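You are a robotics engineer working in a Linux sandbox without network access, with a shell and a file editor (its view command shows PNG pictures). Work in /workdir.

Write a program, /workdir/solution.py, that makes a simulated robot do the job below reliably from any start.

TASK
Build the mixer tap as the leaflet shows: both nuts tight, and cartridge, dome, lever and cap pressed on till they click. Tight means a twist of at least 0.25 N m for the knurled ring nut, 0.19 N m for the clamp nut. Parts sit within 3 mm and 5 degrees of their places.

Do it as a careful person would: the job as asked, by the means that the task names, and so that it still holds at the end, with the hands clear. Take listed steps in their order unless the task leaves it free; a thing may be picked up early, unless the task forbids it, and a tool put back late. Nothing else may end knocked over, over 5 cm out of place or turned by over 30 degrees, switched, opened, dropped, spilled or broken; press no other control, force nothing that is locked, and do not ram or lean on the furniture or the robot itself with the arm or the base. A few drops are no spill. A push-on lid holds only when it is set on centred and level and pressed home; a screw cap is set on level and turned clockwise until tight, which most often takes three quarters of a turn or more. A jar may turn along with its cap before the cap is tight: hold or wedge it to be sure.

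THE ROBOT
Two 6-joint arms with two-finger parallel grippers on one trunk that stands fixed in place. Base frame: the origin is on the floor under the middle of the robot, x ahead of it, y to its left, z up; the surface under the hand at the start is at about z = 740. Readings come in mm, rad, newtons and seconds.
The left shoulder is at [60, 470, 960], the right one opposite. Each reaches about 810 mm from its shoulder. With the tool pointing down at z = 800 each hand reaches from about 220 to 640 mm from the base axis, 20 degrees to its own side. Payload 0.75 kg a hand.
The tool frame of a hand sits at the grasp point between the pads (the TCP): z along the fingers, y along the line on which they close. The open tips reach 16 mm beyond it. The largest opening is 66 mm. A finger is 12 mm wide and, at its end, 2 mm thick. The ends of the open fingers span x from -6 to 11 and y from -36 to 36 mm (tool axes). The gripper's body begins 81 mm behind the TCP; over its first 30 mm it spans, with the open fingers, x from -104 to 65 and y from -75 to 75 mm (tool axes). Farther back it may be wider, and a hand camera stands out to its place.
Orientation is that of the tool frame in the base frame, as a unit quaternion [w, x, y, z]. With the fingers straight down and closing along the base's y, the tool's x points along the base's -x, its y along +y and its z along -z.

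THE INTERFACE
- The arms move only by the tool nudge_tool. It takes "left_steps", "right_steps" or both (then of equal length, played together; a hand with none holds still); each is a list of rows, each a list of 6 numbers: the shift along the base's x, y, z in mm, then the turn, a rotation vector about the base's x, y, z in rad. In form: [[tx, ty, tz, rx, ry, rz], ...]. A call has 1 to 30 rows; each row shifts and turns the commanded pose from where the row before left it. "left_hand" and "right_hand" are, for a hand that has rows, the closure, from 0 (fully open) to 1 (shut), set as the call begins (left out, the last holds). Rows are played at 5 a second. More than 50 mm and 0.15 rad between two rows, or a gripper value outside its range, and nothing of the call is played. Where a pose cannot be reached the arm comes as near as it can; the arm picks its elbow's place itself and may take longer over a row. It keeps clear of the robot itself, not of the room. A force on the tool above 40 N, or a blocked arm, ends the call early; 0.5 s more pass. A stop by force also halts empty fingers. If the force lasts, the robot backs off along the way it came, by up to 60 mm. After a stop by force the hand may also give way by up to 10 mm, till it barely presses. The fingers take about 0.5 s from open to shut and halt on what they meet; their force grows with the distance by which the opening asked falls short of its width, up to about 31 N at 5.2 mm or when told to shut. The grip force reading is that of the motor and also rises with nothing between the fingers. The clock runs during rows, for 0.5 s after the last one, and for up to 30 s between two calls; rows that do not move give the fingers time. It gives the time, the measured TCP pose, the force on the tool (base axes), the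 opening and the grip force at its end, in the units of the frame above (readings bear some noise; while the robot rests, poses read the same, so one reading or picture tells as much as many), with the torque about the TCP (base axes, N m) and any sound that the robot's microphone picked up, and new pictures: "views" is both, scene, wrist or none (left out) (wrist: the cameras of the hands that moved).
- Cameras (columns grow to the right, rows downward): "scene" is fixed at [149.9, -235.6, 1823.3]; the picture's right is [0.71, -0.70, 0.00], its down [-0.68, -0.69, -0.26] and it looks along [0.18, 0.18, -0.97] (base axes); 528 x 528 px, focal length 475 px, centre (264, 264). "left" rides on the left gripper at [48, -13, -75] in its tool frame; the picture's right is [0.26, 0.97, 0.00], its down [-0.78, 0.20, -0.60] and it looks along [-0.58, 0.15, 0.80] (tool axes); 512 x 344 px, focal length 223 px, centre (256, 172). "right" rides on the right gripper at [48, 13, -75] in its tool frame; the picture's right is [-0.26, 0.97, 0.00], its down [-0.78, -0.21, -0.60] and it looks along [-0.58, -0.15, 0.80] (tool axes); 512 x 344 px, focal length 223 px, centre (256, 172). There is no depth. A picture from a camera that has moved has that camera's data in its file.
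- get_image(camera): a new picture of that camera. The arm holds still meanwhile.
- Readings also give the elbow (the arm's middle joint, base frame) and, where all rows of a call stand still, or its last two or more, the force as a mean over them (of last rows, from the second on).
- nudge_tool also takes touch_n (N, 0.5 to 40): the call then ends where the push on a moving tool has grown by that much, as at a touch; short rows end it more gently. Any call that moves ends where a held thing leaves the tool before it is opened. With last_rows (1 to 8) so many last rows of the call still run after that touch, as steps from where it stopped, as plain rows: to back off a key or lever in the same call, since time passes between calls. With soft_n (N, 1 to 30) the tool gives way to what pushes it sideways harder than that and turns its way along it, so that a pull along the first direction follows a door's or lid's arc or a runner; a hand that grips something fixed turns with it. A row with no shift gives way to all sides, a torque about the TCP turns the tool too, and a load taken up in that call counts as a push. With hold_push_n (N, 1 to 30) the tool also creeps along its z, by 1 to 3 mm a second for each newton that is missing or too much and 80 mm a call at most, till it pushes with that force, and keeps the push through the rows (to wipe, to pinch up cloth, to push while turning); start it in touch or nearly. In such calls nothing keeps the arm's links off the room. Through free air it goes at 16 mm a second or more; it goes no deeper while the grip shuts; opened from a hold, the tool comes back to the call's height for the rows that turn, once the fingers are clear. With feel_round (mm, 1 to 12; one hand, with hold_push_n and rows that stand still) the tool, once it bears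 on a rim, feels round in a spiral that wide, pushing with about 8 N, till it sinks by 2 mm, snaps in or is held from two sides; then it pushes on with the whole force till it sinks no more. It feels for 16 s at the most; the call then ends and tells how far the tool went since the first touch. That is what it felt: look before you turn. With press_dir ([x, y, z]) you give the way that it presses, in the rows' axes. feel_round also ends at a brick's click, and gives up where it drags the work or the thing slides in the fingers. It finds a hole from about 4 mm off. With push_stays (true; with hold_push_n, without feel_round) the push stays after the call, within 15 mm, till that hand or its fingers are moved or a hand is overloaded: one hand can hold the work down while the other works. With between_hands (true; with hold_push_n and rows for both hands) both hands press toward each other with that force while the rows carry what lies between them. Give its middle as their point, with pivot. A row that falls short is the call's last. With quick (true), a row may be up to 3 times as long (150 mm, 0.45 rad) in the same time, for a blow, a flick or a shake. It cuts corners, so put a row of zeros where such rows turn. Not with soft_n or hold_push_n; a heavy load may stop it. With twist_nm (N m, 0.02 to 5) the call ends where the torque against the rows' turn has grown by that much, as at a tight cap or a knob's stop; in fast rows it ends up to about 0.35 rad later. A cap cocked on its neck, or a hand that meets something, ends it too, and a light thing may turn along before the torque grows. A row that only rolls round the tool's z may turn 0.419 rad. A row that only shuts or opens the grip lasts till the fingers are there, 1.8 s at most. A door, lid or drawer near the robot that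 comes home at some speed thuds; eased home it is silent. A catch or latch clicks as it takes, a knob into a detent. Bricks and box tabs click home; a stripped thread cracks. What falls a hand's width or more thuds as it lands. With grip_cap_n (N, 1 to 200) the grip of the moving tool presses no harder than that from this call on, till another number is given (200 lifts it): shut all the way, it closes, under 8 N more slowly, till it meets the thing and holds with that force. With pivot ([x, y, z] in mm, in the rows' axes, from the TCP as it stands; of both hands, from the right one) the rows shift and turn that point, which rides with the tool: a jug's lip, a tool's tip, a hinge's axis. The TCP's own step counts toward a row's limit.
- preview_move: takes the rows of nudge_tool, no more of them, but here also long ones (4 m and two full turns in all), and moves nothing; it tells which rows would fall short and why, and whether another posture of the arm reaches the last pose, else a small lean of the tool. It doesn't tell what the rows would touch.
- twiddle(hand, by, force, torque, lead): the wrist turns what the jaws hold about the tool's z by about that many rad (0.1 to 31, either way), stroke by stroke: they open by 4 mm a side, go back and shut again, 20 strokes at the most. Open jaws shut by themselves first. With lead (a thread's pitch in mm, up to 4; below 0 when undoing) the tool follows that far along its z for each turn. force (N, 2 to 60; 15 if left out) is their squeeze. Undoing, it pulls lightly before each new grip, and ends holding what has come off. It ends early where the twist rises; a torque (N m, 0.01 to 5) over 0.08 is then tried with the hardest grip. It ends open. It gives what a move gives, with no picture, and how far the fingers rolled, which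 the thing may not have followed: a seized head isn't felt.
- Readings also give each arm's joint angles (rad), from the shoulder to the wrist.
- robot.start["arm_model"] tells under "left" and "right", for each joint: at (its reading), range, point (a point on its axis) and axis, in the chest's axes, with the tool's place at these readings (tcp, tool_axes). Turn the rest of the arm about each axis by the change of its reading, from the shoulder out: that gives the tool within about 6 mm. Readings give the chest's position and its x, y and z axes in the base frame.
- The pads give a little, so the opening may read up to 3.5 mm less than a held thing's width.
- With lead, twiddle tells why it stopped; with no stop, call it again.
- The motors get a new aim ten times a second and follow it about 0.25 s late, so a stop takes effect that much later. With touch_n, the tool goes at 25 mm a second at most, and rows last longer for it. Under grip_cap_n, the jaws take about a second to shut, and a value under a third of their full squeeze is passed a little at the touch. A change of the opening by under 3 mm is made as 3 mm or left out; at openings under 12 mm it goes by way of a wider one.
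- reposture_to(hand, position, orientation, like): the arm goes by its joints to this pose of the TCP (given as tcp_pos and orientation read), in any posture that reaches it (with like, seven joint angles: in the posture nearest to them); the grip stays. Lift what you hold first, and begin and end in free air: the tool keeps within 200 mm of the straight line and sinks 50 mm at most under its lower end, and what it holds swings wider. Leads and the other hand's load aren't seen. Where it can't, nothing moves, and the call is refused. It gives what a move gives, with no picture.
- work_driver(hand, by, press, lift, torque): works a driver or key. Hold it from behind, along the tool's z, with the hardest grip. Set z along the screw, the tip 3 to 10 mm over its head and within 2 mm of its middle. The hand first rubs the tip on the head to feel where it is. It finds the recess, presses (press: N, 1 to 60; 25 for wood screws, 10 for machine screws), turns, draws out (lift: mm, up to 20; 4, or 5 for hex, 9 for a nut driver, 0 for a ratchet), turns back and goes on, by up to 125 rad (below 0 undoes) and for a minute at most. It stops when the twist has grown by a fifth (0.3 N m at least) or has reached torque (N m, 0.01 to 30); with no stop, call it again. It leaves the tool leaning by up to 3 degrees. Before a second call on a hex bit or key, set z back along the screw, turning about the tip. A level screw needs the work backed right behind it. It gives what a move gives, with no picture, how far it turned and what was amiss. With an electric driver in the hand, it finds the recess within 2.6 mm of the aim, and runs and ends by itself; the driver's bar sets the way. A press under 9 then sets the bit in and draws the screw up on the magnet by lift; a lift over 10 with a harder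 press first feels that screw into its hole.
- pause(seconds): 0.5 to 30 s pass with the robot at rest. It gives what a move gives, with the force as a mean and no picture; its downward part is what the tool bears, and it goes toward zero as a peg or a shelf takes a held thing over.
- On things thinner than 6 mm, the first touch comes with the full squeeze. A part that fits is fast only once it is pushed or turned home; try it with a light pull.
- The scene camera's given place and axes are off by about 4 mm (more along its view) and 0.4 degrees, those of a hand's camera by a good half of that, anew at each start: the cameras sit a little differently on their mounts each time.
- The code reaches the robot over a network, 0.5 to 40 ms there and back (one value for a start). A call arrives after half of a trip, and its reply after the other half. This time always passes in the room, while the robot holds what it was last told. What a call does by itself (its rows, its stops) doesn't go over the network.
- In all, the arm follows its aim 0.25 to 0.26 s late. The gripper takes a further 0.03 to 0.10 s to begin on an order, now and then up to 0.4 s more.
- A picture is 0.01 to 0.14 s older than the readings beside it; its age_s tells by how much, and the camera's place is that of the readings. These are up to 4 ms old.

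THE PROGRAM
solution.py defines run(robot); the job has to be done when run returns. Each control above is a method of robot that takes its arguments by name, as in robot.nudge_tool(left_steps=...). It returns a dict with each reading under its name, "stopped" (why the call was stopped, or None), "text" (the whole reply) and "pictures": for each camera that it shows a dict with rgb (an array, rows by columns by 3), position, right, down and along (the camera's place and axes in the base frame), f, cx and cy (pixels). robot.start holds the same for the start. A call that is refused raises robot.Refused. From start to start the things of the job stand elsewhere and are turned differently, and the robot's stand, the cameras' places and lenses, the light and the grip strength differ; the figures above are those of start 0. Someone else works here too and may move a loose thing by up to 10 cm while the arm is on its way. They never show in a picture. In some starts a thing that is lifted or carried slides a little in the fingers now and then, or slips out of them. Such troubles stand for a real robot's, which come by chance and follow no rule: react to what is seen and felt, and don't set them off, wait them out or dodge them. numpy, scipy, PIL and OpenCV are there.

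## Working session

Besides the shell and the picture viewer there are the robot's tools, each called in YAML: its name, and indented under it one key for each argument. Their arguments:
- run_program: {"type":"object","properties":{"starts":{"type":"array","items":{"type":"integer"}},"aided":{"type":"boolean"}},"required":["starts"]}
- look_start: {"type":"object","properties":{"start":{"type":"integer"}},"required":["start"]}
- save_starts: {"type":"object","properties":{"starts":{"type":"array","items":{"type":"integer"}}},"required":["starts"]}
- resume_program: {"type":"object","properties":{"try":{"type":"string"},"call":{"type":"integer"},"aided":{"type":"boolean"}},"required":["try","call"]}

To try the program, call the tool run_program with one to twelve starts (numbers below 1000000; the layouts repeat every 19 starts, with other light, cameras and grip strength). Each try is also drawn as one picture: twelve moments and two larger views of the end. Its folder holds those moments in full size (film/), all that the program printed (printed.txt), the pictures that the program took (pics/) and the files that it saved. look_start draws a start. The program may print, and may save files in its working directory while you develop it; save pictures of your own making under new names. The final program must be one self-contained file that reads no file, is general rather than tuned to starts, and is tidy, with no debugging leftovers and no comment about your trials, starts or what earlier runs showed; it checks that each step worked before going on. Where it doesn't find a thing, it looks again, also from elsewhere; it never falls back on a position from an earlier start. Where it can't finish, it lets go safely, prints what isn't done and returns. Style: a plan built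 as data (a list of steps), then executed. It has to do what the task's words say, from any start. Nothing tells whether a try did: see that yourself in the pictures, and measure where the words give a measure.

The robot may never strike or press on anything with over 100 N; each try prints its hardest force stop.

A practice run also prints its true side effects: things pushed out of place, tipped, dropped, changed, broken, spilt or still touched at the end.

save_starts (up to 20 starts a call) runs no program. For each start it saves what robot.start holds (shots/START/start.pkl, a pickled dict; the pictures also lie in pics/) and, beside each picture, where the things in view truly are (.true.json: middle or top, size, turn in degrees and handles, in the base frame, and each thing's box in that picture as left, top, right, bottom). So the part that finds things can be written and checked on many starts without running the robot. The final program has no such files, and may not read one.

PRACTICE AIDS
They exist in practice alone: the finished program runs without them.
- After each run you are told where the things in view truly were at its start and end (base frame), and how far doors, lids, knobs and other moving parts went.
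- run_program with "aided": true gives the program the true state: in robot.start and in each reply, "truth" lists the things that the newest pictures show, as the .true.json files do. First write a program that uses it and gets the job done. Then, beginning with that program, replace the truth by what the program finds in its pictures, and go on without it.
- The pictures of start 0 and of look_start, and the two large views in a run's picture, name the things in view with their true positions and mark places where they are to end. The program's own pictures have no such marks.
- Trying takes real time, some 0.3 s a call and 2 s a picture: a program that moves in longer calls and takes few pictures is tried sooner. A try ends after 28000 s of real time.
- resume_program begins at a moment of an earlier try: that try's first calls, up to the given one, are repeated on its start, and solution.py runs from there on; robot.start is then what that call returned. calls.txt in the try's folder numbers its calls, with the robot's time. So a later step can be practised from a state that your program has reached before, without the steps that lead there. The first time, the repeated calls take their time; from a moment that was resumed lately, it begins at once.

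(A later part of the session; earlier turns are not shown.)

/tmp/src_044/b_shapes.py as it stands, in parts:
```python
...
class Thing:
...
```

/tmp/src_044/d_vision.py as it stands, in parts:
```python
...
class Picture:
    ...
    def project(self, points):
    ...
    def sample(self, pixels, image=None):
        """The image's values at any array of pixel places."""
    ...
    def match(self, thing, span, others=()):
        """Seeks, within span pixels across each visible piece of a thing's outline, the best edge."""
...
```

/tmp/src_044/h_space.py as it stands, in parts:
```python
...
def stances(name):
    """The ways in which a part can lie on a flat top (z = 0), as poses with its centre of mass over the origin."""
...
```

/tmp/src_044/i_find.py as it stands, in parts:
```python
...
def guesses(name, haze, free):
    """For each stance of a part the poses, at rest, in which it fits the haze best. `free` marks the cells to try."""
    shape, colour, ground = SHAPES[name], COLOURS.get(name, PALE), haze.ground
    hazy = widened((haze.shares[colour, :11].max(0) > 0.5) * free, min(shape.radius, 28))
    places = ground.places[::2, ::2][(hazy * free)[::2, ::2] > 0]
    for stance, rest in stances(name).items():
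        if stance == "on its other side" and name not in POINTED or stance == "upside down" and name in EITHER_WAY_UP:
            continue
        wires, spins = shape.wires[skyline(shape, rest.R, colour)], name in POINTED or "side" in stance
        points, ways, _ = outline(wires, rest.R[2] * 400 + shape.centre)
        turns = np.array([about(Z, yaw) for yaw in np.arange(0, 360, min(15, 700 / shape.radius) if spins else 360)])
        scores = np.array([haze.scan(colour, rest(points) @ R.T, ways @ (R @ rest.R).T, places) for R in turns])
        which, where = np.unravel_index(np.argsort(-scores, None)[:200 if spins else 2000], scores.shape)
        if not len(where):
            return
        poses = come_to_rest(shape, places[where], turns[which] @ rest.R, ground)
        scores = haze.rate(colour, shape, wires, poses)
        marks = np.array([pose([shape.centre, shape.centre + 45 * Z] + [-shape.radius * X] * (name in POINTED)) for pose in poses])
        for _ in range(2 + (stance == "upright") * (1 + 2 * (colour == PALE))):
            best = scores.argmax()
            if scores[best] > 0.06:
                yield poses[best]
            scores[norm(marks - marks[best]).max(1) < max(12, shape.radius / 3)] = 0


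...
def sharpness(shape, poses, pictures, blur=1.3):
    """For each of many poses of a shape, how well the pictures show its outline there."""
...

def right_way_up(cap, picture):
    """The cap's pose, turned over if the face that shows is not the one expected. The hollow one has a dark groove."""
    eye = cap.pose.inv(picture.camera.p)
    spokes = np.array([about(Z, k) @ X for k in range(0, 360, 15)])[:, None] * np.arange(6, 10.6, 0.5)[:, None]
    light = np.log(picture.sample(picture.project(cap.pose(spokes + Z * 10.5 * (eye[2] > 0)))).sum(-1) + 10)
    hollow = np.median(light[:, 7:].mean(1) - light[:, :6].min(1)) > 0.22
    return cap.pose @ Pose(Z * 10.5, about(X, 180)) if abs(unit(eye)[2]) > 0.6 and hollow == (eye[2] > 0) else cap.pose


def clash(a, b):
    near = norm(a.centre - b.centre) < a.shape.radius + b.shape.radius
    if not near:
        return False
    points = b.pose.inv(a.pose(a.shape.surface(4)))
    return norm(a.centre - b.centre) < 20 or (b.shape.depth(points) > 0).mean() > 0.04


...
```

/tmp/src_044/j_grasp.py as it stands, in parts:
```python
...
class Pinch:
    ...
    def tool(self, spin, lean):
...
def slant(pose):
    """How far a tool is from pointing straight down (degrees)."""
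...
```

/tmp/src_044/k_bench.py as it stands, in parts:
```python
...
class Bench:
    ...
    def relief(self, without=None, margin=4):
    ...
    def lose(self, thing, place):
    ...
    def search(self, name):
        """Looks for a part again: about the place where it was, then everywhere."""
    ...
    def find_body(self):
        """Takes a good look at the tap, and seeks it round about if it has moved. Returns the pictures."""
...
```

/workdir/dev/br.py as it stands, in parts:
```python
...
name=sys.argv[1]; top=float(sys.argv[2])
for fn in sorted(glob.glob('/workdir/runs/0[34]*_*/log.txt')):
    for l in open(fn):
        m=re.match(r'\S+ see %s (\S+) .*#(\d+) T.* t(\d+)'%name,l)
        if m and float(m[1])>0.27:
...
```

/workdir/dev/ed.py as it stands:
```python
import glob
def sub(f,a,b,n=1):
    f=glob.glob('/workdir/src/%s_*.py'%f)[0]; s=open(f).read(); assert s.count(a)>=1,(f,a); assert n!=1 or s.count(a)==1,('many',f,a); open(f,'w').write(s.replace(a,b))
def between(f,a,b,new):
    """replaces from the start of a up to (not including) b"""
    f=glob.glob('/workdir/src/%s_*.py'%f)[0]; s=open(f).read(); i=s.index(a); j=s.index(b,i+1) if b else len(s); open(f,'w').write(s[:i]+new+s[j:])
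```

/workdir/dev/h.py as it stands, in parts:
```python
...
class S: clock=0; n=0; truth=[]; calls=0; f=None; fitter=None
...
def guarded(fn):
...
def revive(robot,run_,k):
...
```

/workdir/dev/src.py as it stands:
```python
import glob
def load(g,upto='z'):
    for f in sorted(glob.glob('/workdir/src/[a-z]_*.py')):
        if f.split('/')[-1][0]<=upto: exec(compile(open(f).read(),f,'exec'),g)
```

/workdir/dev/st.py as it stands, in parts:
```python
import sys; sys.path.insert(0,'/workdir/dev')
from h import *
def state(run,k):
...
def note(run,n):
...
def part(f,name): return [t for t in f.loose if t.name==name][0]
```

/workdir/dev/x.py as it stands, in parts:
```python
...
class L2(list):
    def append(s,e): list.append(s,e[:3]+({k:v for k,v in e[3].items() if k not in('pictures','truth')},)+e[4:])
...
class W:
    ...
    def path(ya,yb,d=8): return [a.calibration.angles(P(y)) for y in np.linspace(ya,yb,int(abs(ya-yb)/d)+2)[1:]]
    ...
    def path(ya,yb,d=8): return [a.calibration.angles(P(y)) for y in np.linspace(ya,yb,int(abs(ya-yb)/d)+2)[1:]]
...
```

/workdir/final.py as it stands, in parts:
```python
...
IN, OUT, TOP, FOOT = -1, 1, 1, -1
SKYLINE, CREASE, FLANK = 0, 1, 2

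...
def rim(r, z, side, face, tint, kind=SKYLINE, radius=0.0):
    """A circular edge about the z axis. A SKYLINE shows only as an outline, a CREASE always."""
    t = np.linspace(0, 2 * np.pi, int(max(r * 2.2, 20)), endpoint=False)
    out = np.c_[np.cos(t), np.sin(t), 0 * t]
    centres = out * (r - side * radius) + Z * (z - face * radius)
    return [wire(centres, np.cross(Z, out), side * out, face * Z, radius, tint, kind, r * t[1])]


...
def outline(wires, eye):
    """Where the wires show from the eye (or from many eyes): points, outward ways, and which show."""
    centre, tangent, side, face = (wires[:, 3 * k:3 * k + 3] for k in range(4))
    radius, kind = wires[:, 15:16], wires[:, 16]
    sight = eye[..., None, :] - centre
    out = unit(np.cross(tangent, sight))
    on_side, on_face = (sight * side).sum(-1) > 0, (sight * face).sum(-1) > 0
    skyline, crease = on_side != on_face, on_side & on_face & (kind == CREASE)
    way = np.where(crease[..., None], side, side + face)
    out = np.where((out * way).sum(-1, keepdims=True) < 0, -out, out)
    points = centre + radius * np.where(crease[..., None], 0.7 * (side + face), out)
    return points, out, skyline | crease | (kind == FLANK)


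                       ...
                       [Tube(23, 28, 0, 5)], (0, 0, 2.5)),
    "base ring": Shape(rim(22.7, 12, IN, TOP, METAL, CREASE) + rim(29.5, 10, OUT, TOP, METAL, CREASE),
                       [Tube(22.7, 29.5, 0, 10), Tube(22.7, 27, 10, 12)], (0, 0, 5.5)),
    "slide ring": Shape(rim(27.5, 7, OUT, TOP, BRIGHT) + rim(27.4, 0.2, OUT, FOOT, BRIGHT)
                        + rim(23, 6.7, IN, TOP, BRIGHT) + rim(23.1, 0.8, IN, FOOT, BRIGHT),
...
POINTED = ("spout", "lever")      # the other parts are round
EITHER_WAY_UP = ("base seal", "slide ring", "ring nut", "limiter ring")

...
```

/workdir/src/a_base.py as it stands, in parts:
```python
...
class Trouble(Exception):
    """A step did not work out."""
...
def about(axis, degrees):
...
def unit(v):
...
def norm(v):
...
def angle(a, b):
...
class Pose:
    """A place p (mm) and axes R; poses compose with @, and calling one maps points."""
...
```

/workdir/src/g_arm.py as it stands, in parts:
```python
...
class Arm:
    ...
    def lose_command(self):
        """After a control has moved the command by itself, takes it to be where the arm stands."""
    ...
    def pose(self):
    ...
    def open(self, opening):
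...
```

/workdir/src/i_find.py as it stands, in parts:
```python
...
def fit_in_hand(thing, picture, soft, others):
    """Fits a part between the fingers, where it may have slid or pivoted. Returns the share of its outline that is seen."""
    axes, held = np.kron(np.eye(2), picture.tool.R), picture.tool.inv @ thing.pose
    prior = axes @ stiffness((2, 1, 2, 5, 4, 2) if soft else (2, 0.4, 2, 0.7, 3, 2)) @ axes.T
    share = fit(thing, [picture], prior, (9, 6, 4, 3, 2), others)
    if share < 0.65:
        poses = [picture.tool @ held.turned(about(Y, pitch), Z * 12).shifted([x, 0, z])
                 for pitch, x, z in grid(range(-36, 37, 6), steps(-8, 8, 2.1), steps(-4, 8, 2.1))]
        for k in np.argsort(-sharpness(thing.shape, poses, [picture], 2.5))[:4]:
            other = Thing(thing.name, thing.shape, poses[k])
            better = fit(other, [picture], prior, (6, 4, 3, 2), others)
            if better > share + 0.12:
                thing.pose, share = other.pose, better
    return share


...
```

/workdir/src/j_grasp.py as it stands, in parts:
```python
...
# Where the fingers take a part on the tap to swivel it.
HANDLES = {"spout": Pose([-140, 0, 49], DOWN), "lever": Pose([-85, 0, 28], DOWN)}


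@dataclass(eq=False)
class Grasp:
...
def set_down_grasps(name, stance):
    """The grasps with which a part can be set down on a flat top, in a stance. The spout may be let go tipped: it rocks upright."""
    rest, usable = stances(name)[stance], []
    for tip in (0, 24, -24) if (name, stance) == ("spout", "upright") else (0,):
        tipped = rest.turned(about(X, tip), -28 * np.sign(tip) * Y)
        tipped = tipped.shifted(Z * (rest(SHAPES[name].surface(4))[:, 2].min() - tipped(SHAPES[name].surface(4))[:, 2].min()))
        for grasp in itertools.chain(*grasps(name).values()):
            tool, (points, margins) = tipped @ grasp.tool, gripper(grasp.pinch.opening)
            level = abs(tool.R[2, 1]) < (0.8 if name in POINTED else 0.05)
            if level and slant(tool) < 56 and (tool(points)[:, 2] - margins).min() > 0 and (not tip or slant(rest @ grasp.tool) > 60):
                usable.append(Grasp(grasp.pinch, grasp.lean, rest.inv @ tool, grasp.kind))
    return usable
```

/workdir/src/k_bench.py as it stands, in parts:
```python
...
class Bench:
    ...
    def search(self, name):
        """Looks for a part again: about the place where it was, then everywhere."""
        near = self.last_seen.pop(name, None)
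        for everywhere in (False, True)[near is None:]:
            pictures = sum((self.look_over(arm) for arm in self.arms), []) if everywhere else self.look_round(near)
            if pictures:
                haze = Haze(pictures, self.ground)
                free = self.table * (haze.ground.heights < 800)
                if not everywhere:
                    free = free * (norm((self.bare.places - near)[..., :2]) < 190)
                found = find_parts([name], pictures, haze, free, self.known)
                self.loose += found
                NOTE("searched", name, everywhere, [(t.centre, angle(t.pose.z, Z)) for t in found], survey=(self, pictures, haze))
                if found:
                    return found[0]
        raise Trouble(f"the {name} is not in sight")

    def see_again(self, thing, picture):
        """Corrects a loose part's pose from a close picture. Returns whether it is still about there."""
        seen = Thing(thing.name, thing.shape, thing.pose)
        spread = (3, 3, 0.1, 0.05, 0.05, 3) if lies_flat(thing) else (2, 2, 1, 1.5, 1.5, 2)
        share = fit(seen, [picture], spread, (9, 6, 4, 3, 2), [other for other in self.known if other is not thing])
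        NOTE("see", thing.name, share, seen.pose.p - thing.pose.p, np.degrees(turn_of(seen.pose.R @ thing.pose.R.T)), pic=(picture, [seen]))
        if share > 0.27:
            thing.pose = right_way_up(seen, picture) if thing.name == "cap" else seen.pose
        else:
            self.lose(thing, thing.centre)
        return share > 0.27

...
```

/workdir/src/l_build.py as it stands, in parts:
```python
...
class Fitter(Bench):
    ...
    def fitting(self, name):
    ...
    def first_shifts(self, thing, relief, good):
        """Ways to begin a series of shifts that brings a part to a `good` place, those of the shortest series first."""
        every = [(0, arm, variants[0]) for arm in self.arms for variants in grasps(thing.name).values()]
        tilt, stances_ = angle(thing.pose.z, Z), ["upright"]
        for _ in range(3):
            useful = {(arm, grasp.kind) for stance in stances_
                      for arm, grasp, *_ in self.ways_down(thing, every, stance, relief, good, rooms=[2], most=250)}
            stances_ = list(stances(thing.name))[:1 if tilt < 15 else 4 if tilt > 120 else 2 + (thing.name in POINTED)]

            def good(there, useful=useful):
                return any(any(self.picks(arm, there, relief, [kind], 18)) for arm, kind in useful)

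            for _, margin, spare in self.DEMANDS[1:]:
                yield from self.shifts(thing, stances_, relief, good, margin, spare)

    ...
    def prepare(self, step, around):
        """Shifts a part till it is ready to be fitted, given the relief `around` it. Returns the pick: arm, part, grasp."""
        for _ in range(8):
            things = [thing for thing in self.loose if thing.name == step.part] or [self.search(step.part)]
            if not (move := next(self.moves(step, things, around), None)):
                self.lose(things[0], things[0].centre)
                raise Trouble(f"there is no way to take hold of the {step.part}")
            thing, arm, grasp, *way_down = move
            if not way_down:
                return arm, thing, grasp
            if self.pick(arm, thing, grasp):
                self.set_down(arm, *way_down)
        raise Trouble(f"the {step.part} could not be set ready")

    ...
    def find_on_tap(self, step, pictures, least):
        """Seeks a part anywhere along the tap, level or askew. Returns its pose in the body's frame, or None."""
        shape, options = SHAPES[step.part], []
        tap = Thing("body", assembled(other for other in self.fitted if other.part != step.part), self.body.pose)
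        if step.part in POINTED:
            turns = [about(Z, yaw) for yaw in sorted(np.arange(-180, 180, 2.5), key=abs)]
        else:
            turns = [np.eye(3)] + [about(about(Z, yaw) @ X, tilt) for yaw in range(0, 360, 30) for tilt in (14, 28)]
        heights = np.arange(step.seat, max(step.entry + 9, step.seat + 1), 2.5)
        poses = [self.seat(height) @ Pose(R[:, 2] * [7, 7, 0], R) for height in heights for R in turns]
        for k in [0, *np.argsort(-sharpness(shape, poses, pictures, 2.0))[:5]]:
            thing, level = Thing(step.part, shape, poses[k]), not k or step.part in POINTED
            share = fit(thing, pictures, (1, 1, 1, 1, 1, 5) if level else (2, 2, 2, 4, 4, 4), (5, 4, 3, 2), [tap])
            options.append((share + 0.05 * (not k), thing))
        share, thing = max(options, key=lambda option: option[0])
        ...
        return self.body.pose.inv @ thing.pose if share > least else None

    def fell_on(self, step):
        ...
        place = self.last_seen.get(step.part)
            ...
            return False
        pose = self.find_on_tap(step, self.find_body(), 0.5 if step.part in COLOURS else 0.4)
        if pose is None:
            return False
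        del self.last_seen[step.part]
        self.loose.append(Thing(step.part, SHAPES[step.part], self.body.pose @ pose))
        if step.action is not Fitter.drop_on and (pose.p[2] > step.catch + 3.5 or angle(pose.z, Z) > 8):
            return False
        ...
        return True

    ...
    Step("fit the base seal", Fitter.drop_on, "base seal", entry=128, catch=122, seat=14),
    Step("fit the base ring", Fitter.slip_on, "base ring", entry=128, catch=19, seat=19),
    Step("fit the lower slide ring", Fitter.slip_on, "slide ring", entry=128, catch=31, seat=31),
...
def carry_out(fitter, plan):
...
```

```bash
cd /workdir; export OMP_NUM_THREADS=1; grep -n "EITHER_WAY_UP\|right_way_up\|CREASE" src/[d-l]_*.py | cut -c1-150; python3 - <<'E'
import sys; sys.path.insert(0,'dev')
from ed import *
sub('b','SKYLINE, CREASE, FLANK = 0, 1, 2','SKYLINE, CREASE, FLANK, UNDER = range(4)')
sub('b','A SKYLINE shows only as an outline, a CREASE always."""','A SKYLINE shows only as an outline, a CREASE always, an UNDER only with its face."""')
sub('b','''    skyline, crease = on_side != on_face, on_side & on_face & (kind == CREASE)
''','''    skyline, crease = (on_side != on_face) & (on_face | (kind != UNDER)), on_side & on_face & ((kind == CREASE) | (kind == UNDER))
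''')
sub('c','''rim(29.5, 10, OUT, TOP, METAL, CREASE),
''','''rim(29.5, 10, OUT, TOP, METAL, CREASE)
                       + rim(22.7, 1.5, IN, FOOT, METAL, UNDER) + rim(29.5, 0, OUT, FOOT, METAL, UNDER),
''')
sub('c','''EITHER_WAY_UP = ("base seal", "slide ring", "ring nut", "limiter ring")''',
'''RINGS = ("base seal", "base ring", "slide ring", "ring nut", "limiter ring")    # from afar, they look the same either way up''')
sub('i','name in EITHER_WAY_UP','name in RINGS')
between('i','def right_way_up(cap, picture):','def clash(a, b):','''def right_way_up(thing, picture):
    """A part's pose, turned over if the face that shows in a close picture is not the one expected."""
    eye, height = unit(thing.pose.inv(picture.camera.p)), thing.shape.solids[-1].top if thing.name in ("cap", "base ring") else None
    if height is None or abs(eye[2]) < 0.6:
        return thing.pose

    def light(first, last):
        spokes = np.array([about(Z, k) @ X for k in range(0, 360, 15)])[:, None] * np.arange(first, last + 0.1, 0.5)[:, None]
        return np.log(picture.sample(picture.project(thing.pose(spokes + Z * height * (eye[2] > 0)))).sum(-1) + 10)

    if thing.name == "cap":     # its foot has a dark groove
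        foot = np.median(light(9.5, 10.5).mean(1) - light(6, 8.5).min(1)) > 0.22
    else:                       # its foot is chamfered inside, its top outside
        inner, outer = (np.median(abs(np.diff(light(*band))), 0).max() for band in ((24, 25), (27, 28.5)))
        foot = inner > 2.5 * outer
    return thing.pose @ Pose(Z * height, about(X, 180)) if foot == (eye[2] > 0) else thing.pose


''')
sub('k','right_way_up(seen, picture) if thing.name == "cap" else seen.pose','right_way_up(seen, picture)')
E
sed -n '/^def right_way_up/,/^def clash/p' src/i_find.py
cat > dev/br2.py <<'E'
import sys,re; sys.path.insert(0,'/workdir/dev')
from st import *
import collections; c=collections.Counter()
for name in ('base ring','cap'):
  for fn in sorted(glob.glob('/workdir/runs/0[34]*_*/log.txt')):
    for l in open(fn):
        m=re.match(r'\S+ see %s (\S+) .*#(\d+) T.* t(\d+)'%name,l)
        if m and float(m[1])>0.27:
            try: p,(t,),tr=note(fn.split('/')[3].replace('start',''),m[2])
            except Exception as e: continue
            if abs(t.pose.z[2])<0.5: continue
            a=right_way_up(t,p); down=a.z[2]<0; true=int(m[3])>120
            c[name,true,bool(down)]+=1
            if true!=down: print('wrong',fn,l[:90])
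            if name=='base ring' and true:
                t.pose=a; sh=fit(t,[p],(3,3,.1,.05,.05,3),(9,6,4,3,2)); print('refit',sh,t.pose.p-a.p,right_way_up(t,p).z)
print(c)
E
cd /tmp/w; python3 /workdir/dev/br2.py
```

```text
src/i_find.py:135:        if stance == "on its other side" and name not in POINTED or stance == "upside down" and name in EITHER_WAY_UP:
src/i_find.py:226:def right_way_up(cap, picture):
src/k_bench.py:171:            thing.pose = right_way_up(seen, picture) if thing.name == "cap" else seen.pose
def right_way_up(thing, picture):
    """A part's pose, turned over if the face that shows in a close picture is not the one expected."""
    eye, height = unit(thing.pose.inv(picture.camera.p)), thing.shape.solids[-1].top if thing.name in ("cap", "base ring") else None
    if height is None or abs(eye[2]) < 0.6:
        return thing.pose

    def light(first, last):
        spokes = np.array([about(Z, k) @ X for k in range(0, 360, 15)])[:, None] * np.arange(first, last + 0.1, 0.5)[:, None]
        return np.log(picture.sample(picture.project(thing.pose(spokes + Z * height * (eye[2] > 0)))).sum(-1) + 10)

    if thing.name == "cap":     # its foot has a dark groove
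        foot = np.median(light(9.5, 10.5).mean(1) - light(6, 8.5).min(1)) > 0.22
    else:                       # its foot is chamfered inside, its top outside
        inner, outer = (np.median(abs(np.diff(light(*band))), 0).max() for band in ((24, 25), (27, 28.5)))
        foot = inner > 2.5 * outer
    return thing.pose @ Pose(Z * height, about(X, 180)) if foot == (eye[2] > 0) else thing.pose


def clash(a, b):
refit 0.5505574808997594 [-0.1 -0.1  0. ] [ 0.  -0.3 -1. ]
refit 0.5813472192824344 [0.  0.1 0.1] [ 0.  0. -1.]
refit 0.5543988771011245 [-0.2  0.1  0.1] [-0.  0. -1.]
Counter({('base ring', False, False): 121, ('cap', False, False): 65, ('cap', True, True): 15, ('base ring', True, True): 3})
```

```bash
cd /workdir; export OMP_NUM_THREADS=1; python3 - <<'E'
import sys; sys.path.insert(0,'dev')
from ed import *
sub('i','''    eye, height = unit(thing.pose.inv(picture.camera.p)), thing.shape.solids[-1].top if thing.name in ("cap", "base ring") else None
    if height is None or abs(eye[2]) < 0.6:
        return thing.pose
''','''    eye = unit(thing.pose.inv(picture.camera.p))
    if thing.name not in ("cap", "base ring") or abs(eye[2]) < 0.6:
        return thing.pose
    height = thing.shape.solids[-1].top
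''')
E
cat > dev/k11.py <<'E'
"""offline: a part lands upside down here and there.  k11.py run k name"""
import sys; sys.path.insert(0,'/workdir/dev')
from st import *
run,k,name=sys.argv[1:4]; k=int(k); rng=np.random.default_rng(0)
for trial in range(int(sys.argv[4])):
    f=state(run,k); t=part(f,name)
    rests=list(f.rests(name,'upside down',f.relief(t),4)); rests=[r for r in rests if norm((r.p-f.body.pose.p)[:2])<300]
    t.pose=rests[rng.integers(len(rests))]; print('at',t.centre)
    def pick(arm,thing,grasp): f._p=(arm,thing,grasp); return True
    def set_down(arm,tool,rest):
        a,t,g=f._p; print('   shift',a.hand,g.kind,'slant %d'%slant(t.pose@g.tool),'->',rest.p,'t%d'%angle(rest.z,Z),'slant %d'%slant(tool)); t.pose=rest
    f.pick=pick; f.set_down=set_down; t0=time.time()
    try: a,t,g=f.prepare(f.fitting(name),f.relief); print('  ok',a.hand,g.kind,'%.1fs'%(time.time()-t0))
    except Trouble as e: print('  TROUBLE',e)
E
cd /tmp/w; python3 /workdir/dev/k11.py 042_110 3 "base ring" 5
```

```text
at [296.8 181.2 746.5]
   shift left (0, 145, 0) slant 34 -> [362.8  49.  785.5] t90 slant 54
   shift left (0, 50, 0) slant 48 -> [525.1 288.5 756. ] t0 slant 50
  ok left (0, -20, 0) 4.0s
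at [296.  -58.8 746.5]
   shift right (0, 145, 0) slant 35 -> [375.6  46.2 785.5] t90 slant 54
   shift left (0, 45, 0) slant 46 -> [513.1 288.5 756. ] t0 slant 45
  ok left (0, -20, 0) 4.5s
at [295.9 -94.8 746.5]
   shift left (0, -145, 0) slant 35 -> [472.8 140.7 785.5] t90 slant 54
   shift left (0, 50, 0) slant 40 -> [525.1 288.5 756. ] t0 slant 50
  ok left (0, -20, 0) 3.6s
at [308.1 -10.8 746.5]
   shift right (0, 145, 0) slant 34 -> [375.6  46.2 785.5] t90 slant 54
   shift left (0, 45, 0) slant 46 -> [513.1 288.5 756. ] t0 slant 45
  ok left (0, -20, 0) 3.2s
at [296.6 133.2 746.5]
   shift left (0, 145, 0) slant 34 -> [362.8  49.  785.5] t90 slant 54
   shift left (0, 50, 0) slant 48 -> [525.1 288.5 756. ] t0 slant 50
  ok left (0, -20, 0) 5.3s
```

```bash
cd /workdir; grep -n -E " 31[01]\.[0-9] s" runs/042_start110/calls.txt; cat > solution.py <<'E'
import sys; sys.path.insert(0,'/workdir/dev')
import h
def run(robot):
    h.S.stop=4
    def go():
        f=h.revive(robot,'042_start110',3); a=f.arms[0]; a.lose_command()
        t=[t for t in f.loose if t.name=='base ring'][0]; f.lose(t,a.pose.p); a.open(66)
        h.carry_out(f,h.PLAN[3:])
    h.guarded(go)
E
python3 - <<'E'
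import sys; sys.path.insert(0,'dev')
from ed import *
sub('i','''        for k in np.argsort(-sharpness(thing.shape, poses, [picture], 2.5))[:4]:
            other = Thing(thing.name, thing.shape, poses[k])
            better = fit(other, [picture], prior, (6, 4, 3, 2), others)
''','''        doubt = 0 if thing.name in POINTED else 0.005       # for each degree: round parts seldom pivot far
        for k in np.argsort(-sharpness(thing.shape, poses, [picture], 2.5))[:4]:
            other = Thing(thing.name, thing.shape, poses[k])
            better = fit(other, [picture], prior, (6, 4, 3, 2), others) - doubt * angle(other.pose.z, picture.tool.R @ held.z)
''')
E
```

```text
149:149 311.8 s nudge_tool
```

resume_program:
  try: "042_start110"
  call: 149
  aided: true

```text
start 110: the program ran to its end; ended at 1139 s after 336 calls; force stops 0; side effects: none; picture: runs/047_start110/film.png
truly, at the start (base frame, mm): base seal middle [416.0, 126.0, 765.0], turned -90.0 degrees; base ring middle [542.0, 351.0, 758.0], turned -10.0 degrees; slide ring middle [416.0, 211.0, 766.0], turned -90.0 degrees; swivel spout middle [528.0, -200.0, 787.0], turned 0.0 degrees; slide ring middle [516.0, 211.0, 766.0], turned -90.0 degrees; limiter ring middle [362.0, -40.0, 760.0], turned -78.0 degrees; knurled ring nut middle [366.0, 289.0, 762.0], turned -92.0 degrees; tap cartridge middle [459.0, -134.0, 773.0], turned 44.0 degrees; clamp nut middle [441.0, 308.0, 766.0], turned 179.0 degrees; dome cover middle [370.0, -116.0, 772.0], turned 59.0 degrees; mixer lever middle [346.0, -269.0, 769.0], turned -59.0 degrees; lever cap middle [441.0, -250.0, 761.0], turned -95.0 degrees; tap body middle [491.0, 1.0, 820.0], turned -90.0 degrees; tap parts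 board middle [466.0, 1.0, 760.0], turned -90.0 degrees; fudge box middle [496.0, -412.0, 749.0], turned -3.0 degrees; leaflet middle [749.0, -25.0, 873.0], turned -83.0 degrees
truly, at the end (base frame, mm): base seal middle [490.0, 1.0, 865.0], turned -9.0 degrees; base ring middle [484.0, 137.0, 785.0], turned -59.0 degrees; slide ring middle [416.0, 211.0, 766.0], turned -90.0 degrees; swivel spout middle [528.0, -200.0, 787.0], turned 0.0 degrees; slide ring middle [516.0, 211.0, 766.0], turned -90.0 degrees; limiter ring middle [362.0, -40.0, 760.0], turned -78.0 degrees; knurled ring nut middle [366.0, 289.0, 762.0], turned -92.0 degrees; tap cartridge middle [461.0, -142.0, 790.0], turned -157.0 degrees; clamp nut middle [441.0, 308.0, 766.0], turned 179.0 degrees; dome cover middle [370.0, -116.0, 772.0], turned 59.0 degrees; mixer lever middle [346.0, -269.0, 769.0], turned -59.0 degrees; lever cap middle [441.0, -250.0, 761.0], turned -95.0 degrees; brown mailer left front ear middle [319.0, -561.0, 741.0], turned to -0.0 degrees (shut 90.0, open 0.0); brown mailer left inner wall middle [408.0, -483.0, 741.0], turned to 0.0 degrees (shut 90.0, open 0.0); brown mailer left wall top middle [408.0, -517.0, 741.0], turned to 0.0 degrees (shut 90.0, open 0.0); brown mailer left outer wall middle [408.0, -552.0, 741.0], turned to -0.0 degrees (shut 90.0, open 0.0)
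truly, parts that move: brown mailer left front ear turns from 90 (shut) to 0 (open) degrees: -0 at the start, -0 to -0 on the way, -0 at the end; brown mailer left inner wall turns from 90 (shut) to 0 (open) degrees: 0 at the start, 0 to 0 on the way, 0 at the end; brown mailer left wall top turns from 90 (shut) to 0 (open) degrees: 0 at the start, 0 to 0 on the way, 0 at the end; brown mailer left outer wall turns from 90 (shut) to 0 (open) degrees: -0 at the start, -0 to -0 on the way, -0 at the end
fit the base ring: the base ring is not in sight
fit the base ring: the base ring is not in sight
fit the base ring: the base ring is not in sight
fit the base ring: the base ring is not in sight
fit the base ring: the base ring is not in sight
fit the base ring: the base ring is not in sight
not done: fit the base ring; fit the lower slide ring; make room for the spout; fit the spout; fit the upper slide ring; start the ring nut; point the spout to the front; tighten the ring nut; check the spout's heading; set the cartridge in; click the cartridge home; start the clamp nut; tighten the clamp nut; fit the limiter ring; set the dome on; click the dome home; set the lever on; click the lever home; set the cap on; click the cap home; take the hands away
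clock 1139 cpu 127 calls 336 rss 441
```

```bash
cd /workdir; cut -c1-200 runs/047_start110/log.txt | grep -v " lower "
```

```text
313.3 STEP fit the base ring (3) cpu 1 calls 1
334.1 body 0.68 plate 139.63 [-0.2 -0.2 -0.0] -0.18 #1 T[491.0 1.0 820.0] t0 y-90
334.1 on tap? base ring 0.37 [1.8 0.2 101.0] 2.93 -0.05 #2 T[528.0 95.0 770.0] t162 y85
357.5 searched base ring False (([522.1 93.5 770.0] 16.57)) #3 base ring [522.1 93.5 770.0] t16 0.65
357.5 pick left base ring (0 -10 0) [522.1 93.5 770.0] tilt 16.57 slant 6.76 
368.1 see base ring 0.66 [-0.4 0.3 0.5] [0.6 -0.5 0.3] #4 T[528.0 95.0 770.0] t162 y85
368.1 pick left base ring (0 145 0) [521.6 94.0 771.4] tilt 163.94 slant 51.00 
380.6 see base ring 0.57 [0.5 1.8 -0.2] [-1.7 1.3 -0.8] #5 T[528.0 95.0 770.0] t162 y85
387.8 at [-0.3 0.2 -1.1] [1.2 -1.7 -6.0] 
391.3 set down base ring [471.8 129.9 785.5] tilt 90.00 slant 55.00 
402.5 load base ring 57.60 0.28 [-1.6 -0.5 -2.8] [0.2 4.1 1.2] #6 T[484.0 131.0 809.0] t91 y-57
405.7 down [0.6 0.4 -1.0] [-5.2 7.2 3.9] 
410.5 see base ring 0.27 [-3.6 1.6 -0.0] [-0.0 0.0 -0.7] #7 T[484.0 137.0 785.0] t90 y-59
410.5 pick left base ring (0 45 0) [474.3 134.9 785.5] tilt 90.00 slant 45.00 
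418.4 see base ring 0.15 [3.7 -1.9 -0.0] [0.0 -0.0 -2.9] #8 T[484.0 137.0 785.0] t90 y-59
434.9 searched base ring False () #9 
536.6 searched base ring True () #10 
536.6 TROUBLE the base ring is not in sight 
651.9 searched base ring True () #11 
651.9 TROUBLE the base ring is not in sight 
768.2 searched base ring True () #12 
768.2 TROUBLE the base ring is not in sight 
885.5 searched base ring True () #13 
885.5 TROUBLE the base ring is not in sight 
1001.6 searched base ring True () #14 
1001.6 TROUBLE the base ring is not in sight 
1116.6 searched base ring True () #15 
1116.6 TROUBLE the base ring is not in sight 
```

```bash
cd /workdir; grep "on tap?" runs/0[34]*_*/log.txt | grep -v -E "on tap\? (spout|base seal)" | cut -c6-170; grep "on tap? spout" runs/0[34]*_*/log.txt | awk '{print $5}' | sort -n | head -8 | tr '\n' ' '; grep "on tap? base seal" runs/0[34]*_*/log.txt | awk '{print $6}' | sort -n | head -12 | tr '\n' ' '; python3 dev/n.py 047_110 s=0.7 2 6 7 8
```

```text
034_start39/log.txt:309.5 on tap? base ring 0.30 [0.9 -0.6 19.3] 0.27 -0.00 #18 T[491.0 -100.0 781.0] t0 y-52
034_start39/log.txt:322.4 on tap? base ring 0.27 [1.5 0.8 97.1] 12.22 -0.55 #20 T[491.0 -100.0 781.0] t0 y-52
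034_start40/log.txt:262.2 on tap? base ring 0.38 [1.7 1.1 19.7] 0.67 -0.01 #14 T[491.0 -100.0 781.0] t0 y-165
034_start40/log.txt:274.8 on tap? base ring 0.41 [1.9 1.1 19.6] 0.68 -0.02 #16 T[491.0 -100.0 781.0] t0 y-165
034_start40/log.txt:370.4 on tap? slide ring 0.65 [0.2 -0.3 30.8] 0.50 -0.00 #24 T[491.0 -99.0 790.0] t0 y-29
034_start41/log.txt:323.8 on tap? base ring 0.29 [2.1 2.4 93.6] 11.90 -0.66 #21 T[491.0 -99.0 781.0] t0 y-75
034_start41/log.txt:336.5 on tap? base ring 0.32 [1.8 1.3 99.6] 10.15 -0.30 #23 T[491.0 -99.0 781.0] t0 y-75
042_start110/log.txt:338.9 on tap? base ring 0.40 [1.0 0.3 101.6] 3.38 -0.07 #18 T[528.0 95.0 770.0] t162 y85
047_start110/log.txt:334.1 on tap? base ring 0.37 [1.8 0.2 101.0] 2.93 -0.05 #2 T[528.0 95.0 770.0] t162 y85
0.40 0.41 0.43 0.43 0.44 0.46 0.47 0.47 0.05 0.24 0.26 0.35 0.61 0.62 0.70 0.74 0.74 0.75 0.75 0.75 
```

View /tmp/a.png

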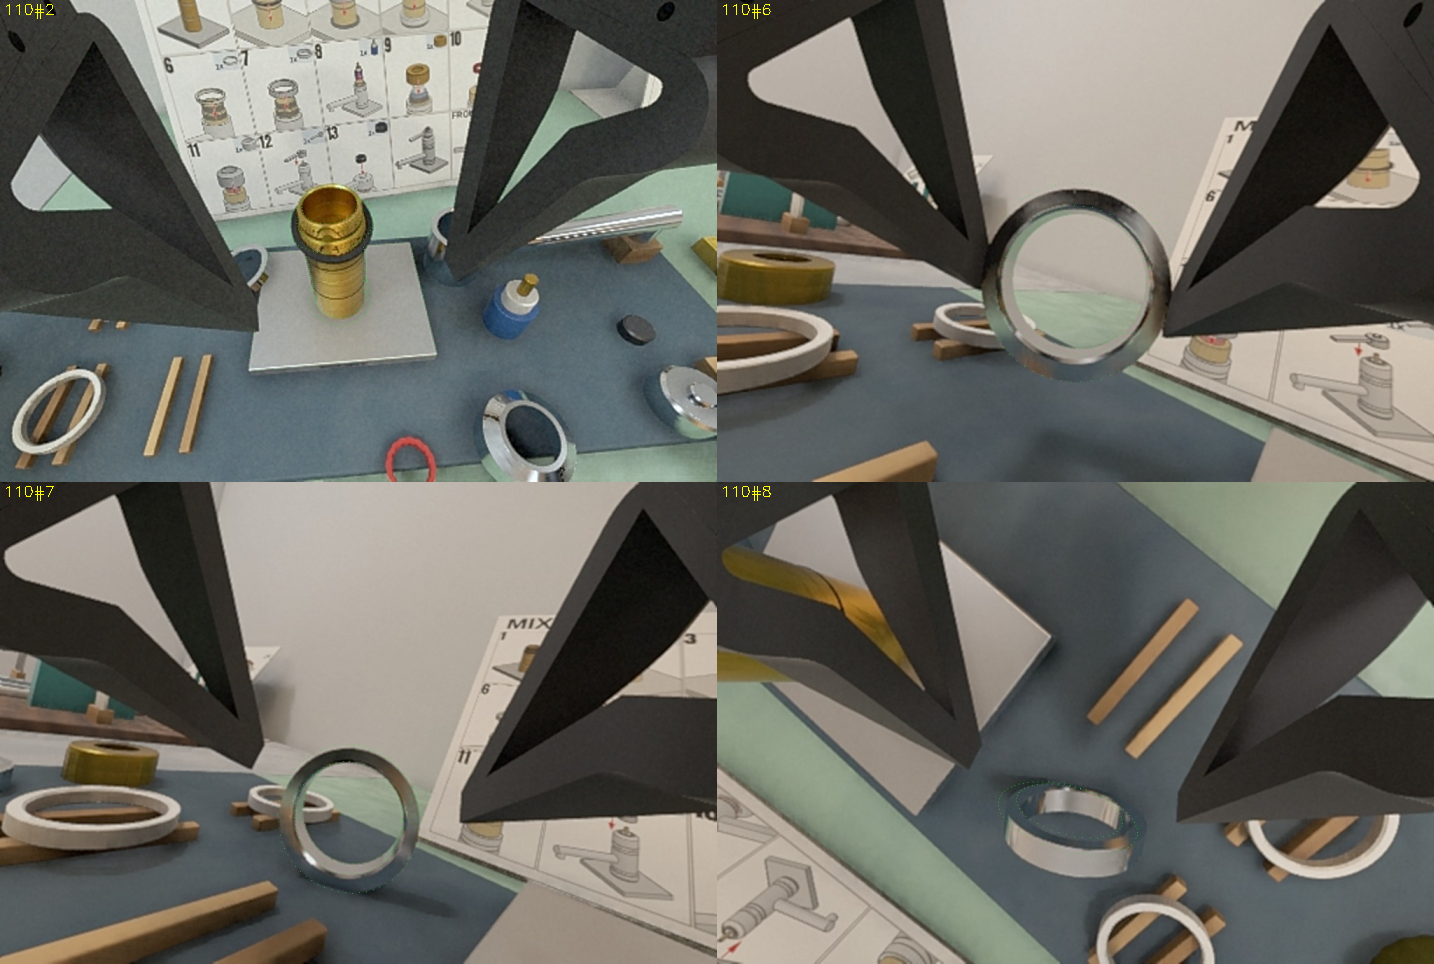

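```bash
cd /workdir; export OMP_NUM_THREADS=1; python3 - <<'E'
import sys; sys.path.insert(0,'dev')
from ed import *
sub('j','''HANDLES = {"spout": Pose([-140, 0, 49], DOWN), "lever": Pose([-85, 0, 28], DOWN)}
''','''HANDLES = {"spout": Pose([-140, 0, 49], DOWN), "lever": Pose([-85, 0, 28], DOWN)}
# These parts rock upright by themselves when they are let go tipped so far (degrees).
ROCKING = {"spout": 24, "base ring": 70}
''')
sub('j','''in a stance. The spout may be let go tipped: it rocks upright."""
    rest, usable = stances(name)[stance], []
    for tip in (0, 24, -24) if (name, stance) == ("spout", "upright") else (0,):
''','''in a stance; tipped, if it cannot be set down level."""
    rest, usable = stances(name)[stance], []
    for tip in (0, ROCKING[name], -ROCKING[name]) if stance == "upright" and name in ROCKING else (0,):
''')
sub('j','''            if level and slant(tool) < 56 and (tool(points)[:, 2] - margins).min() > 0 and (not tip or slant(rest @ grasp.tool) > 60):
''','''            needed = not tip or slant(rest @ grasp.tool) > 36 + abs(tip)
            if level and needed and slant(tool) < 56 and (tool(points)[:, 2] - margins).min() > 0:
''')
sub('k','''        """Looks for a part again: about the place where it was, then everywhere."""''','''        """Looks for a part again: about the place where it was, then everywhere. Returns it in a list, or none."""''')
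sub('k','''                if found:
                    return found[0]
        raise Trouble(f"the {name} is not in sight")
''','''                if found:
                    return found
        return []
''')
sub('l','''            things = [thing for thing in self.loose if thing.name == step.part] or [self.search(step.part)]
''','''            things = [thing for thing in self.loose if thing.name == step.part] or self.search(step.part)
            if not things:
                raise Trouble(f"the {step.part} is not in sight")
''')
sub('l','''        pose = self.find_on_tap(step, self.find_body(), 0.5 if step.part in COLOURS else 0.4)
        if pose is None:
            return False
        del self.last_seen[step.part]
''','''        least = 0.5 if step.part in COLOURS else 0.4 if step.part in POINTED else 0.25
        if least < 0.3 and self.search(step.part):      # a chrome ring hardly shows on the tap: first rule out the bench
            return False
        pose = self.find_on_tap(step, self.find_body(), least)
        if pose is None:
            return False
        self.last_seen.pop(step.part, None)
''')
sub('l','options.append((share + 0.05 * (not k), thing))','options.append((share + 0.08 * (not k), thing))')
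E
cd /tmp/w; python3 /workdir/dev/k11.py 042_110 3 "base ring" 6;  python3 /workdir/dev/k11.py 044_115 3 "base ring" 4
```

```text
at [296.8 181.2 746.5]
   shift right (0, -125, 0) slant 54 -> [296.8 181.2 740. ] t0 slant 54
  ok left (0, -20, 0) 1.1s
at [296.  -58.8 746.5]
   shift right (0, 145, 0) slant 35 -> [374.9  23.5 785.5] t90 slant 54
   shift right (0, 110, 0) slant 19 -> [296.3  37.2 740. ] t0 slant 39
  ok left (0, -20, 0) 3.9s
at [295.9 -94.8 746.5]
   shift left (0, -145, 0) slant 35 -> [472.8 140.7 785.5] t90 slant 54
   shift left (0, -110, 0) slant 19 -> [513.1 288.5 756. ] t0 slant 39
  ok left (0, -20, 0) 3.2s
at [308.1 -10.8 746.5]
   shift left (0, -125, 0) slant 55 -> [296.1 -10.8 740. ] t0 slant 55
  ok right (0, -20, 0) 0.9s
at [296.6 133.2 746.5]
   shift right (0, -125, 0) slant 54 -> [296.6 133.2 740. ] t0 slant 54
  ok left (0, -20, 0) 0.9s
at [644.9 228.1 746.5]
   shift left (0, -125, 0) slant 55 -> [296.8 193.2 740. ] t0 slant 54
  ok left (0, -20, 0) 0.9s
at [ 416.8 -215.8  762.5]
   shift right (0, 125, 0) slant 55 -> [ 296.8 -179.9  740. ] t0 slant 54
  ok right (0, 0, 0) 1.9s
at [ 308.8 -227.9  746.5]
   shift right (0, 145, 0) slant 34 -> [ 363.3 -239.8  785.5] t89 slant 55
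   shift right (0, 110, 0) slant 20 -> [ 392.8 -227.8  756. ] t0 slant 39
  ok right (0, 0, 0) 3.2s
at [ 308.8 -263.9  746.5]
   shift right (0, 145, 0) slant 34 -> [ 363.3 -239.8  785.5] t89 slant 55
   shift right (0, 110, 0) slant 20 -> [ 392.8 -227.8  756. ] t0 slant 39
  ok right (0, 0, 0) 3.2s
at [488.7  36.2 762.5]
   shift left (0, 125, 0) slant 55 -> [296.7  12.1 740. ] t0 slant 55
  ok right (0, 0, 0) 0.9s
```

```bash
cd /workdir; export OMP_NUM_THREADS=1; python3 - <<'E'
import sys; sys.path.insert(0,'dev')
from ed import *
sub('l','''            stances_ = list(stances(thing.name))[:1 if tilt < 15 else 4 if tilt > 120 else 2 + (thing.name in POINTED)]
''','''            stances_ = list(stances(thing.name))[:1 if tilt < 15 else 4 if tilt > 120 else 2 + (thing.name in POINTED)]
            stances_ = [stance for stance in stances_ if thing.name not in RINGS or "side" not in stance]     # it might roll
''')
E
cd /tmp/w; python3 /workdir/dev/k11.py 042_110 3 "base ring" 6;  python3 /workdir/dev/k11.py 044_115 3 "base ring" 4
```

```text
at [296.8 181.2 746.5]
   shift right (0, -125, 0) slant 54 -> [296.8 181.2 740. ] t0 slant 54
  ok left (0, -20, 0) 1.1s
at [296.  -58.8 746.5]
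  TROUBLE there is no way to take hold of the base ring
at [295.9 -94.8 746.5]
  TROUBLE there is no way to take hold of the base ring
at [308.1 -10.8 746.5]
   shift left (0, -125, 0) slant 55 -> [296.1 -10.8 740. ] t0 slant 55
  ok right (0, -20, 0) 0.8s
at [296.6 133.2 746.5]
   shift right (0, -125, 0) slant 54 -> [296.6 133.2 740. ] t0 slant 54
  ok left (0, -20, 0) 0.9s
at [644.9 228.1 746.5]
   shift left (0, -125, 0) slant 55 -> [296.8 193.2 740. ] t0 slant 54
  ok left (0, -20, 0) 0.7s
at [ 416.8 -215.8  762.5]
   shift right (0, 125, 0) slant 55 -> [ 296.8 -179.9  740. ] t0 slant 54
  ok right (0, 0, 0) 1.8s
at [ 308.8 -227.9  746.5]
  TROUBLE there is no way to take hold of the base ring
at [ 308.8 -263.9  746.5]
  TROUBLE there is no way to take hold of the base ring
at [488.7  36.2 762.5]
   shift left (0, 125, 0) slant 55 -> [296.7  12.1 740. ] t0 slant 55
  ok right (0, 0, 0) 0.8s
```

```bash
cd /workdir; export OMP_NUM_THREADS=1; python3 - <<'E'
import sys; sys.path.insert(0,'dev')
from ed import *
sub('l','''            stances_ = [stance for stance in stances_ if thing.name not in RINGS or "side" not in stance]     # it might roll
''','')
sub('k','''        seen = Thing(thing.name, thing.shape, thing.pose)
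        spread = (3, 3, 0.1''','''        if thing.name in TWINS and abs(thing.pose.z[2]) < 0.1:
            return True     # on its rim, a chrome ring mirrors the bench: only the grip can tell
        seen = Thing(thing.name, thing.shape, thing.pose)
        spread = (3, 3, 0.1''')
E
cat solution.py
```

```text
import sys; sys.path.insert(0,'/workdir/dev')
import h
def run(robot):
    h.S.stop=4
    def go():
        f=h.revive(robot,'042_start110',3); a=f.arms[0]; a.lose_command()
        t=[t for t in f.loose if t.name=='base ring'][0]; f.lose(t,a.pose.p); a.open(66)
        h.carry_out(f,h.PLAN[3:])
    h.guarded(go)
```

resume_program:
  try: "042_start110"
  call: 149
  aided: true

```text
start 110: the program ran to its end; ended at 998 s after 289 calls; force stops 0; side effects: none; picture: runs/048_start110/film.png
truly, at the start (base frame, mm): base seal middle [416.0, 126.0, 765.0], turned -90.0 degrees; base ring middle [542.0, 351.0, 758.0], turned -10.0 degrees; slide ring middle [416.0, 211.0, 766.0], turned -90.0 degrees; swivel spout middle [528.0, -200.0, 787.0], turned 0.0 degrees; slide ring middle [516.0, 211.0, 766.0], turned -90.0 degrees; limiter ring middle [362.0, -40.0, 760.0], turned -78.0 degrees; knurled ring nut middle [366.0, 289.0, 762.0], turned -92.0 degrees; tap cartridge middle [459.0, -134.0, 773.0], turned 44.0 degrees; clamp nut middle [441.0, 308.0, 766.0], turned 179.0 degrees; dome cover middle [370.0, -116.0, 772.0], turned 59.0 degrees; mixer lever middle [346.0, -269.0, 769.0], turned -59.0 degrees; lever cap middle [441.0, -250.0, 761.0], turned -95.0 degrees; tap body middle [491.0, 1.0, 820.0], turned -90.0 degrees; tap parts board middle [466.0, 1.0, 760.0], turned -90.0 degrees; fudge box middle [496.0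, -412.0, 749.0], turned -3.0 degrees; leaflet middle [749.0, -25.0, 873.0], turned -83.0 degrees
truly, at the end (base frame, mm): base seal middle [490.0, 1.0, 865.0], turned -9.0 degrees; base ring middle [504.0, 105.0, 786.0], turned -146.0 degrees; slide ring middle [416.0, 211.0, 766.0], turned -90.0 degrees; swivel spout middle [528.0, -200.0, 787.0], turned 0.0 degrees; slide ring middle [516.0, 211.0, 766.0], turned -90.0 degrees; limiter ring middle [362.0, -40.0, 760.0], turned -78.0 degrees; knurled ring nut middle [366.0, 289.0, 762.0], turned -92.0 degrees; tap cartridge middle [461.0, -142.0, 790.0], turned -157.0 degrees; clamp nut middle [441.0, 308.0, 766.0], turned 179.0 degrees; dome cover middle [370.0, -116.0, 772.0], turned 59.0 degrees; mixer lever middle [346.0, -269.0, 769.0], turned -59.0 degrees; lever cap middle [441.0, -250.0, 761.0], turned -95.0 degrees; brown mailer left front ear middle [319.0, -561.0, 741.0], turned to -0.0 degrees (shut 90.0, open 0.0); brown mailer left inner wall middle [408.0, -483.0, 741.0], turned to 0.0 degrees (shut 90.0, open 0.0); brown mailer left wall top middle [408.0, -517.0, 741.0], turned to 0.0 degrees (shut 90.0, open 0.0); brown mailer left outer wall middle [408.0, -552.0, 741.0], turned to -0.0 degrees (shut 90.0, open 0.0)
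truly, parts that move: brown mailer left front ear turns from 90 (shut) to 0 (open) degrees: -0 at the start, -0 to -0 on the way, -0 at the end; brown mailer left inner wall turns from 90 (shut) to 0 (open) degrees: 0 at the start, 0 to 0 on the way, 0 at the end; brown mailer left wall top turns from 90 (shut) to 0 (open) degrees: 0 at the start, 0 to 0 on the way, 0 at the end; brown mailer left outer wall turns from 90 (shut) to 0 (open) degrees: -0 at the start, -0 to -0 on the way, -0 at the end
fit the base ring: the fingers closed to 5 mm on the base ring
fit the base ring: the base ring is not in sight
fit the base ring: the base ring is not in sight
fit the base ring: the base ring is not in sight
fit the base ring: the base ring is not in sight
fit the base ring: the base ring is not in sight
not done: fit the base ring; fit the lower slide ring; make room for the spout; fit the spout; fit the upper slide ring; start the ring nut; point the spout to the front; tighten the ring nut; check the spout's heading; set the cartridge in; click the cartridge home; start the clamp nut; tighten the clamp nut; fit the limiter ring; set the dome on; click the dome home; set the lever on; click the lever home; set the cap on; click the cap home; take the hands away
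clock 997 cpu 103 calls 289 rss 435
```

```bash
cd /workdir; cut -c1-200 runs/048_start110/log.txt | grep -v " lower "
```

```text
313.3 STEP fit the base ring (3) cpu 0 calls 1
329.8 searched base ring False (([521.9 93.3 770.3] 16.27)) #1 base ring [521.9 93.3 770.3] t16 0.66
329.8 pick left base ring (0 -10 0) [521.9 93.3 770.3] tilt 16.27 slant 6.45 
338.9 see base ring 0.67 [-0.2 0.5 0.5] [0.3 -0.4 0.2] #2 T[528.0 95.0 770.0] t162 y85
338.9 pick left base ring (0 145 0) [521.6 94.0 771.7] tilt 164.03 slant 50.90 
350.7 see base ring 0.59 [0.5 2.1 -0.5] [-1.6 1.1 -0.7] #3 T[528.0 95.0 770.0] t162 y85
355.1 at [0.9 0.6 -0.1] [-8.6 3.5 3.9] 
358.6 set down base ring [509.8 125.3 785.5] tilt 90.00 slant 55.00 
373.3 load base ring 57.20 0.20 [-1.5 -0.2 -1.5] [0.1 4.6 0.7] #4 T[520.0 118.0 807.0] t90 y-148
376.2 down [-0.0 -1.0 -1.1] [-5.9 3.0 4.8] 
381.2 pick left base ring (0 110 0) [512.6 119.4 785.5] tilt 90.00 slant 20.00 
391.0 at [-0.3 -0.2 0.7] [-8.4 6.5 2.8] 
392.9 TROUBLE the fingers closed to 5 mm on the base ring 
414.2 searched base ring False () #5 
514.4 searched base ring True () #6 
514.4 TROUBLE the base ring is not in sight 
630.1 searched base ring True () #7 
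630.1 TROUBLE the base ring is not in sight 
745.0 searched base ring True () #8 
745.0 TROUBLE the base ring is not in sight 
860.0 searched base ring True () #9 
860.0 TROUBLE the base ring is not in sight 
974.3 searched base ring True () #10 
974.3 TROUBLE the base ring is not in sight 
```

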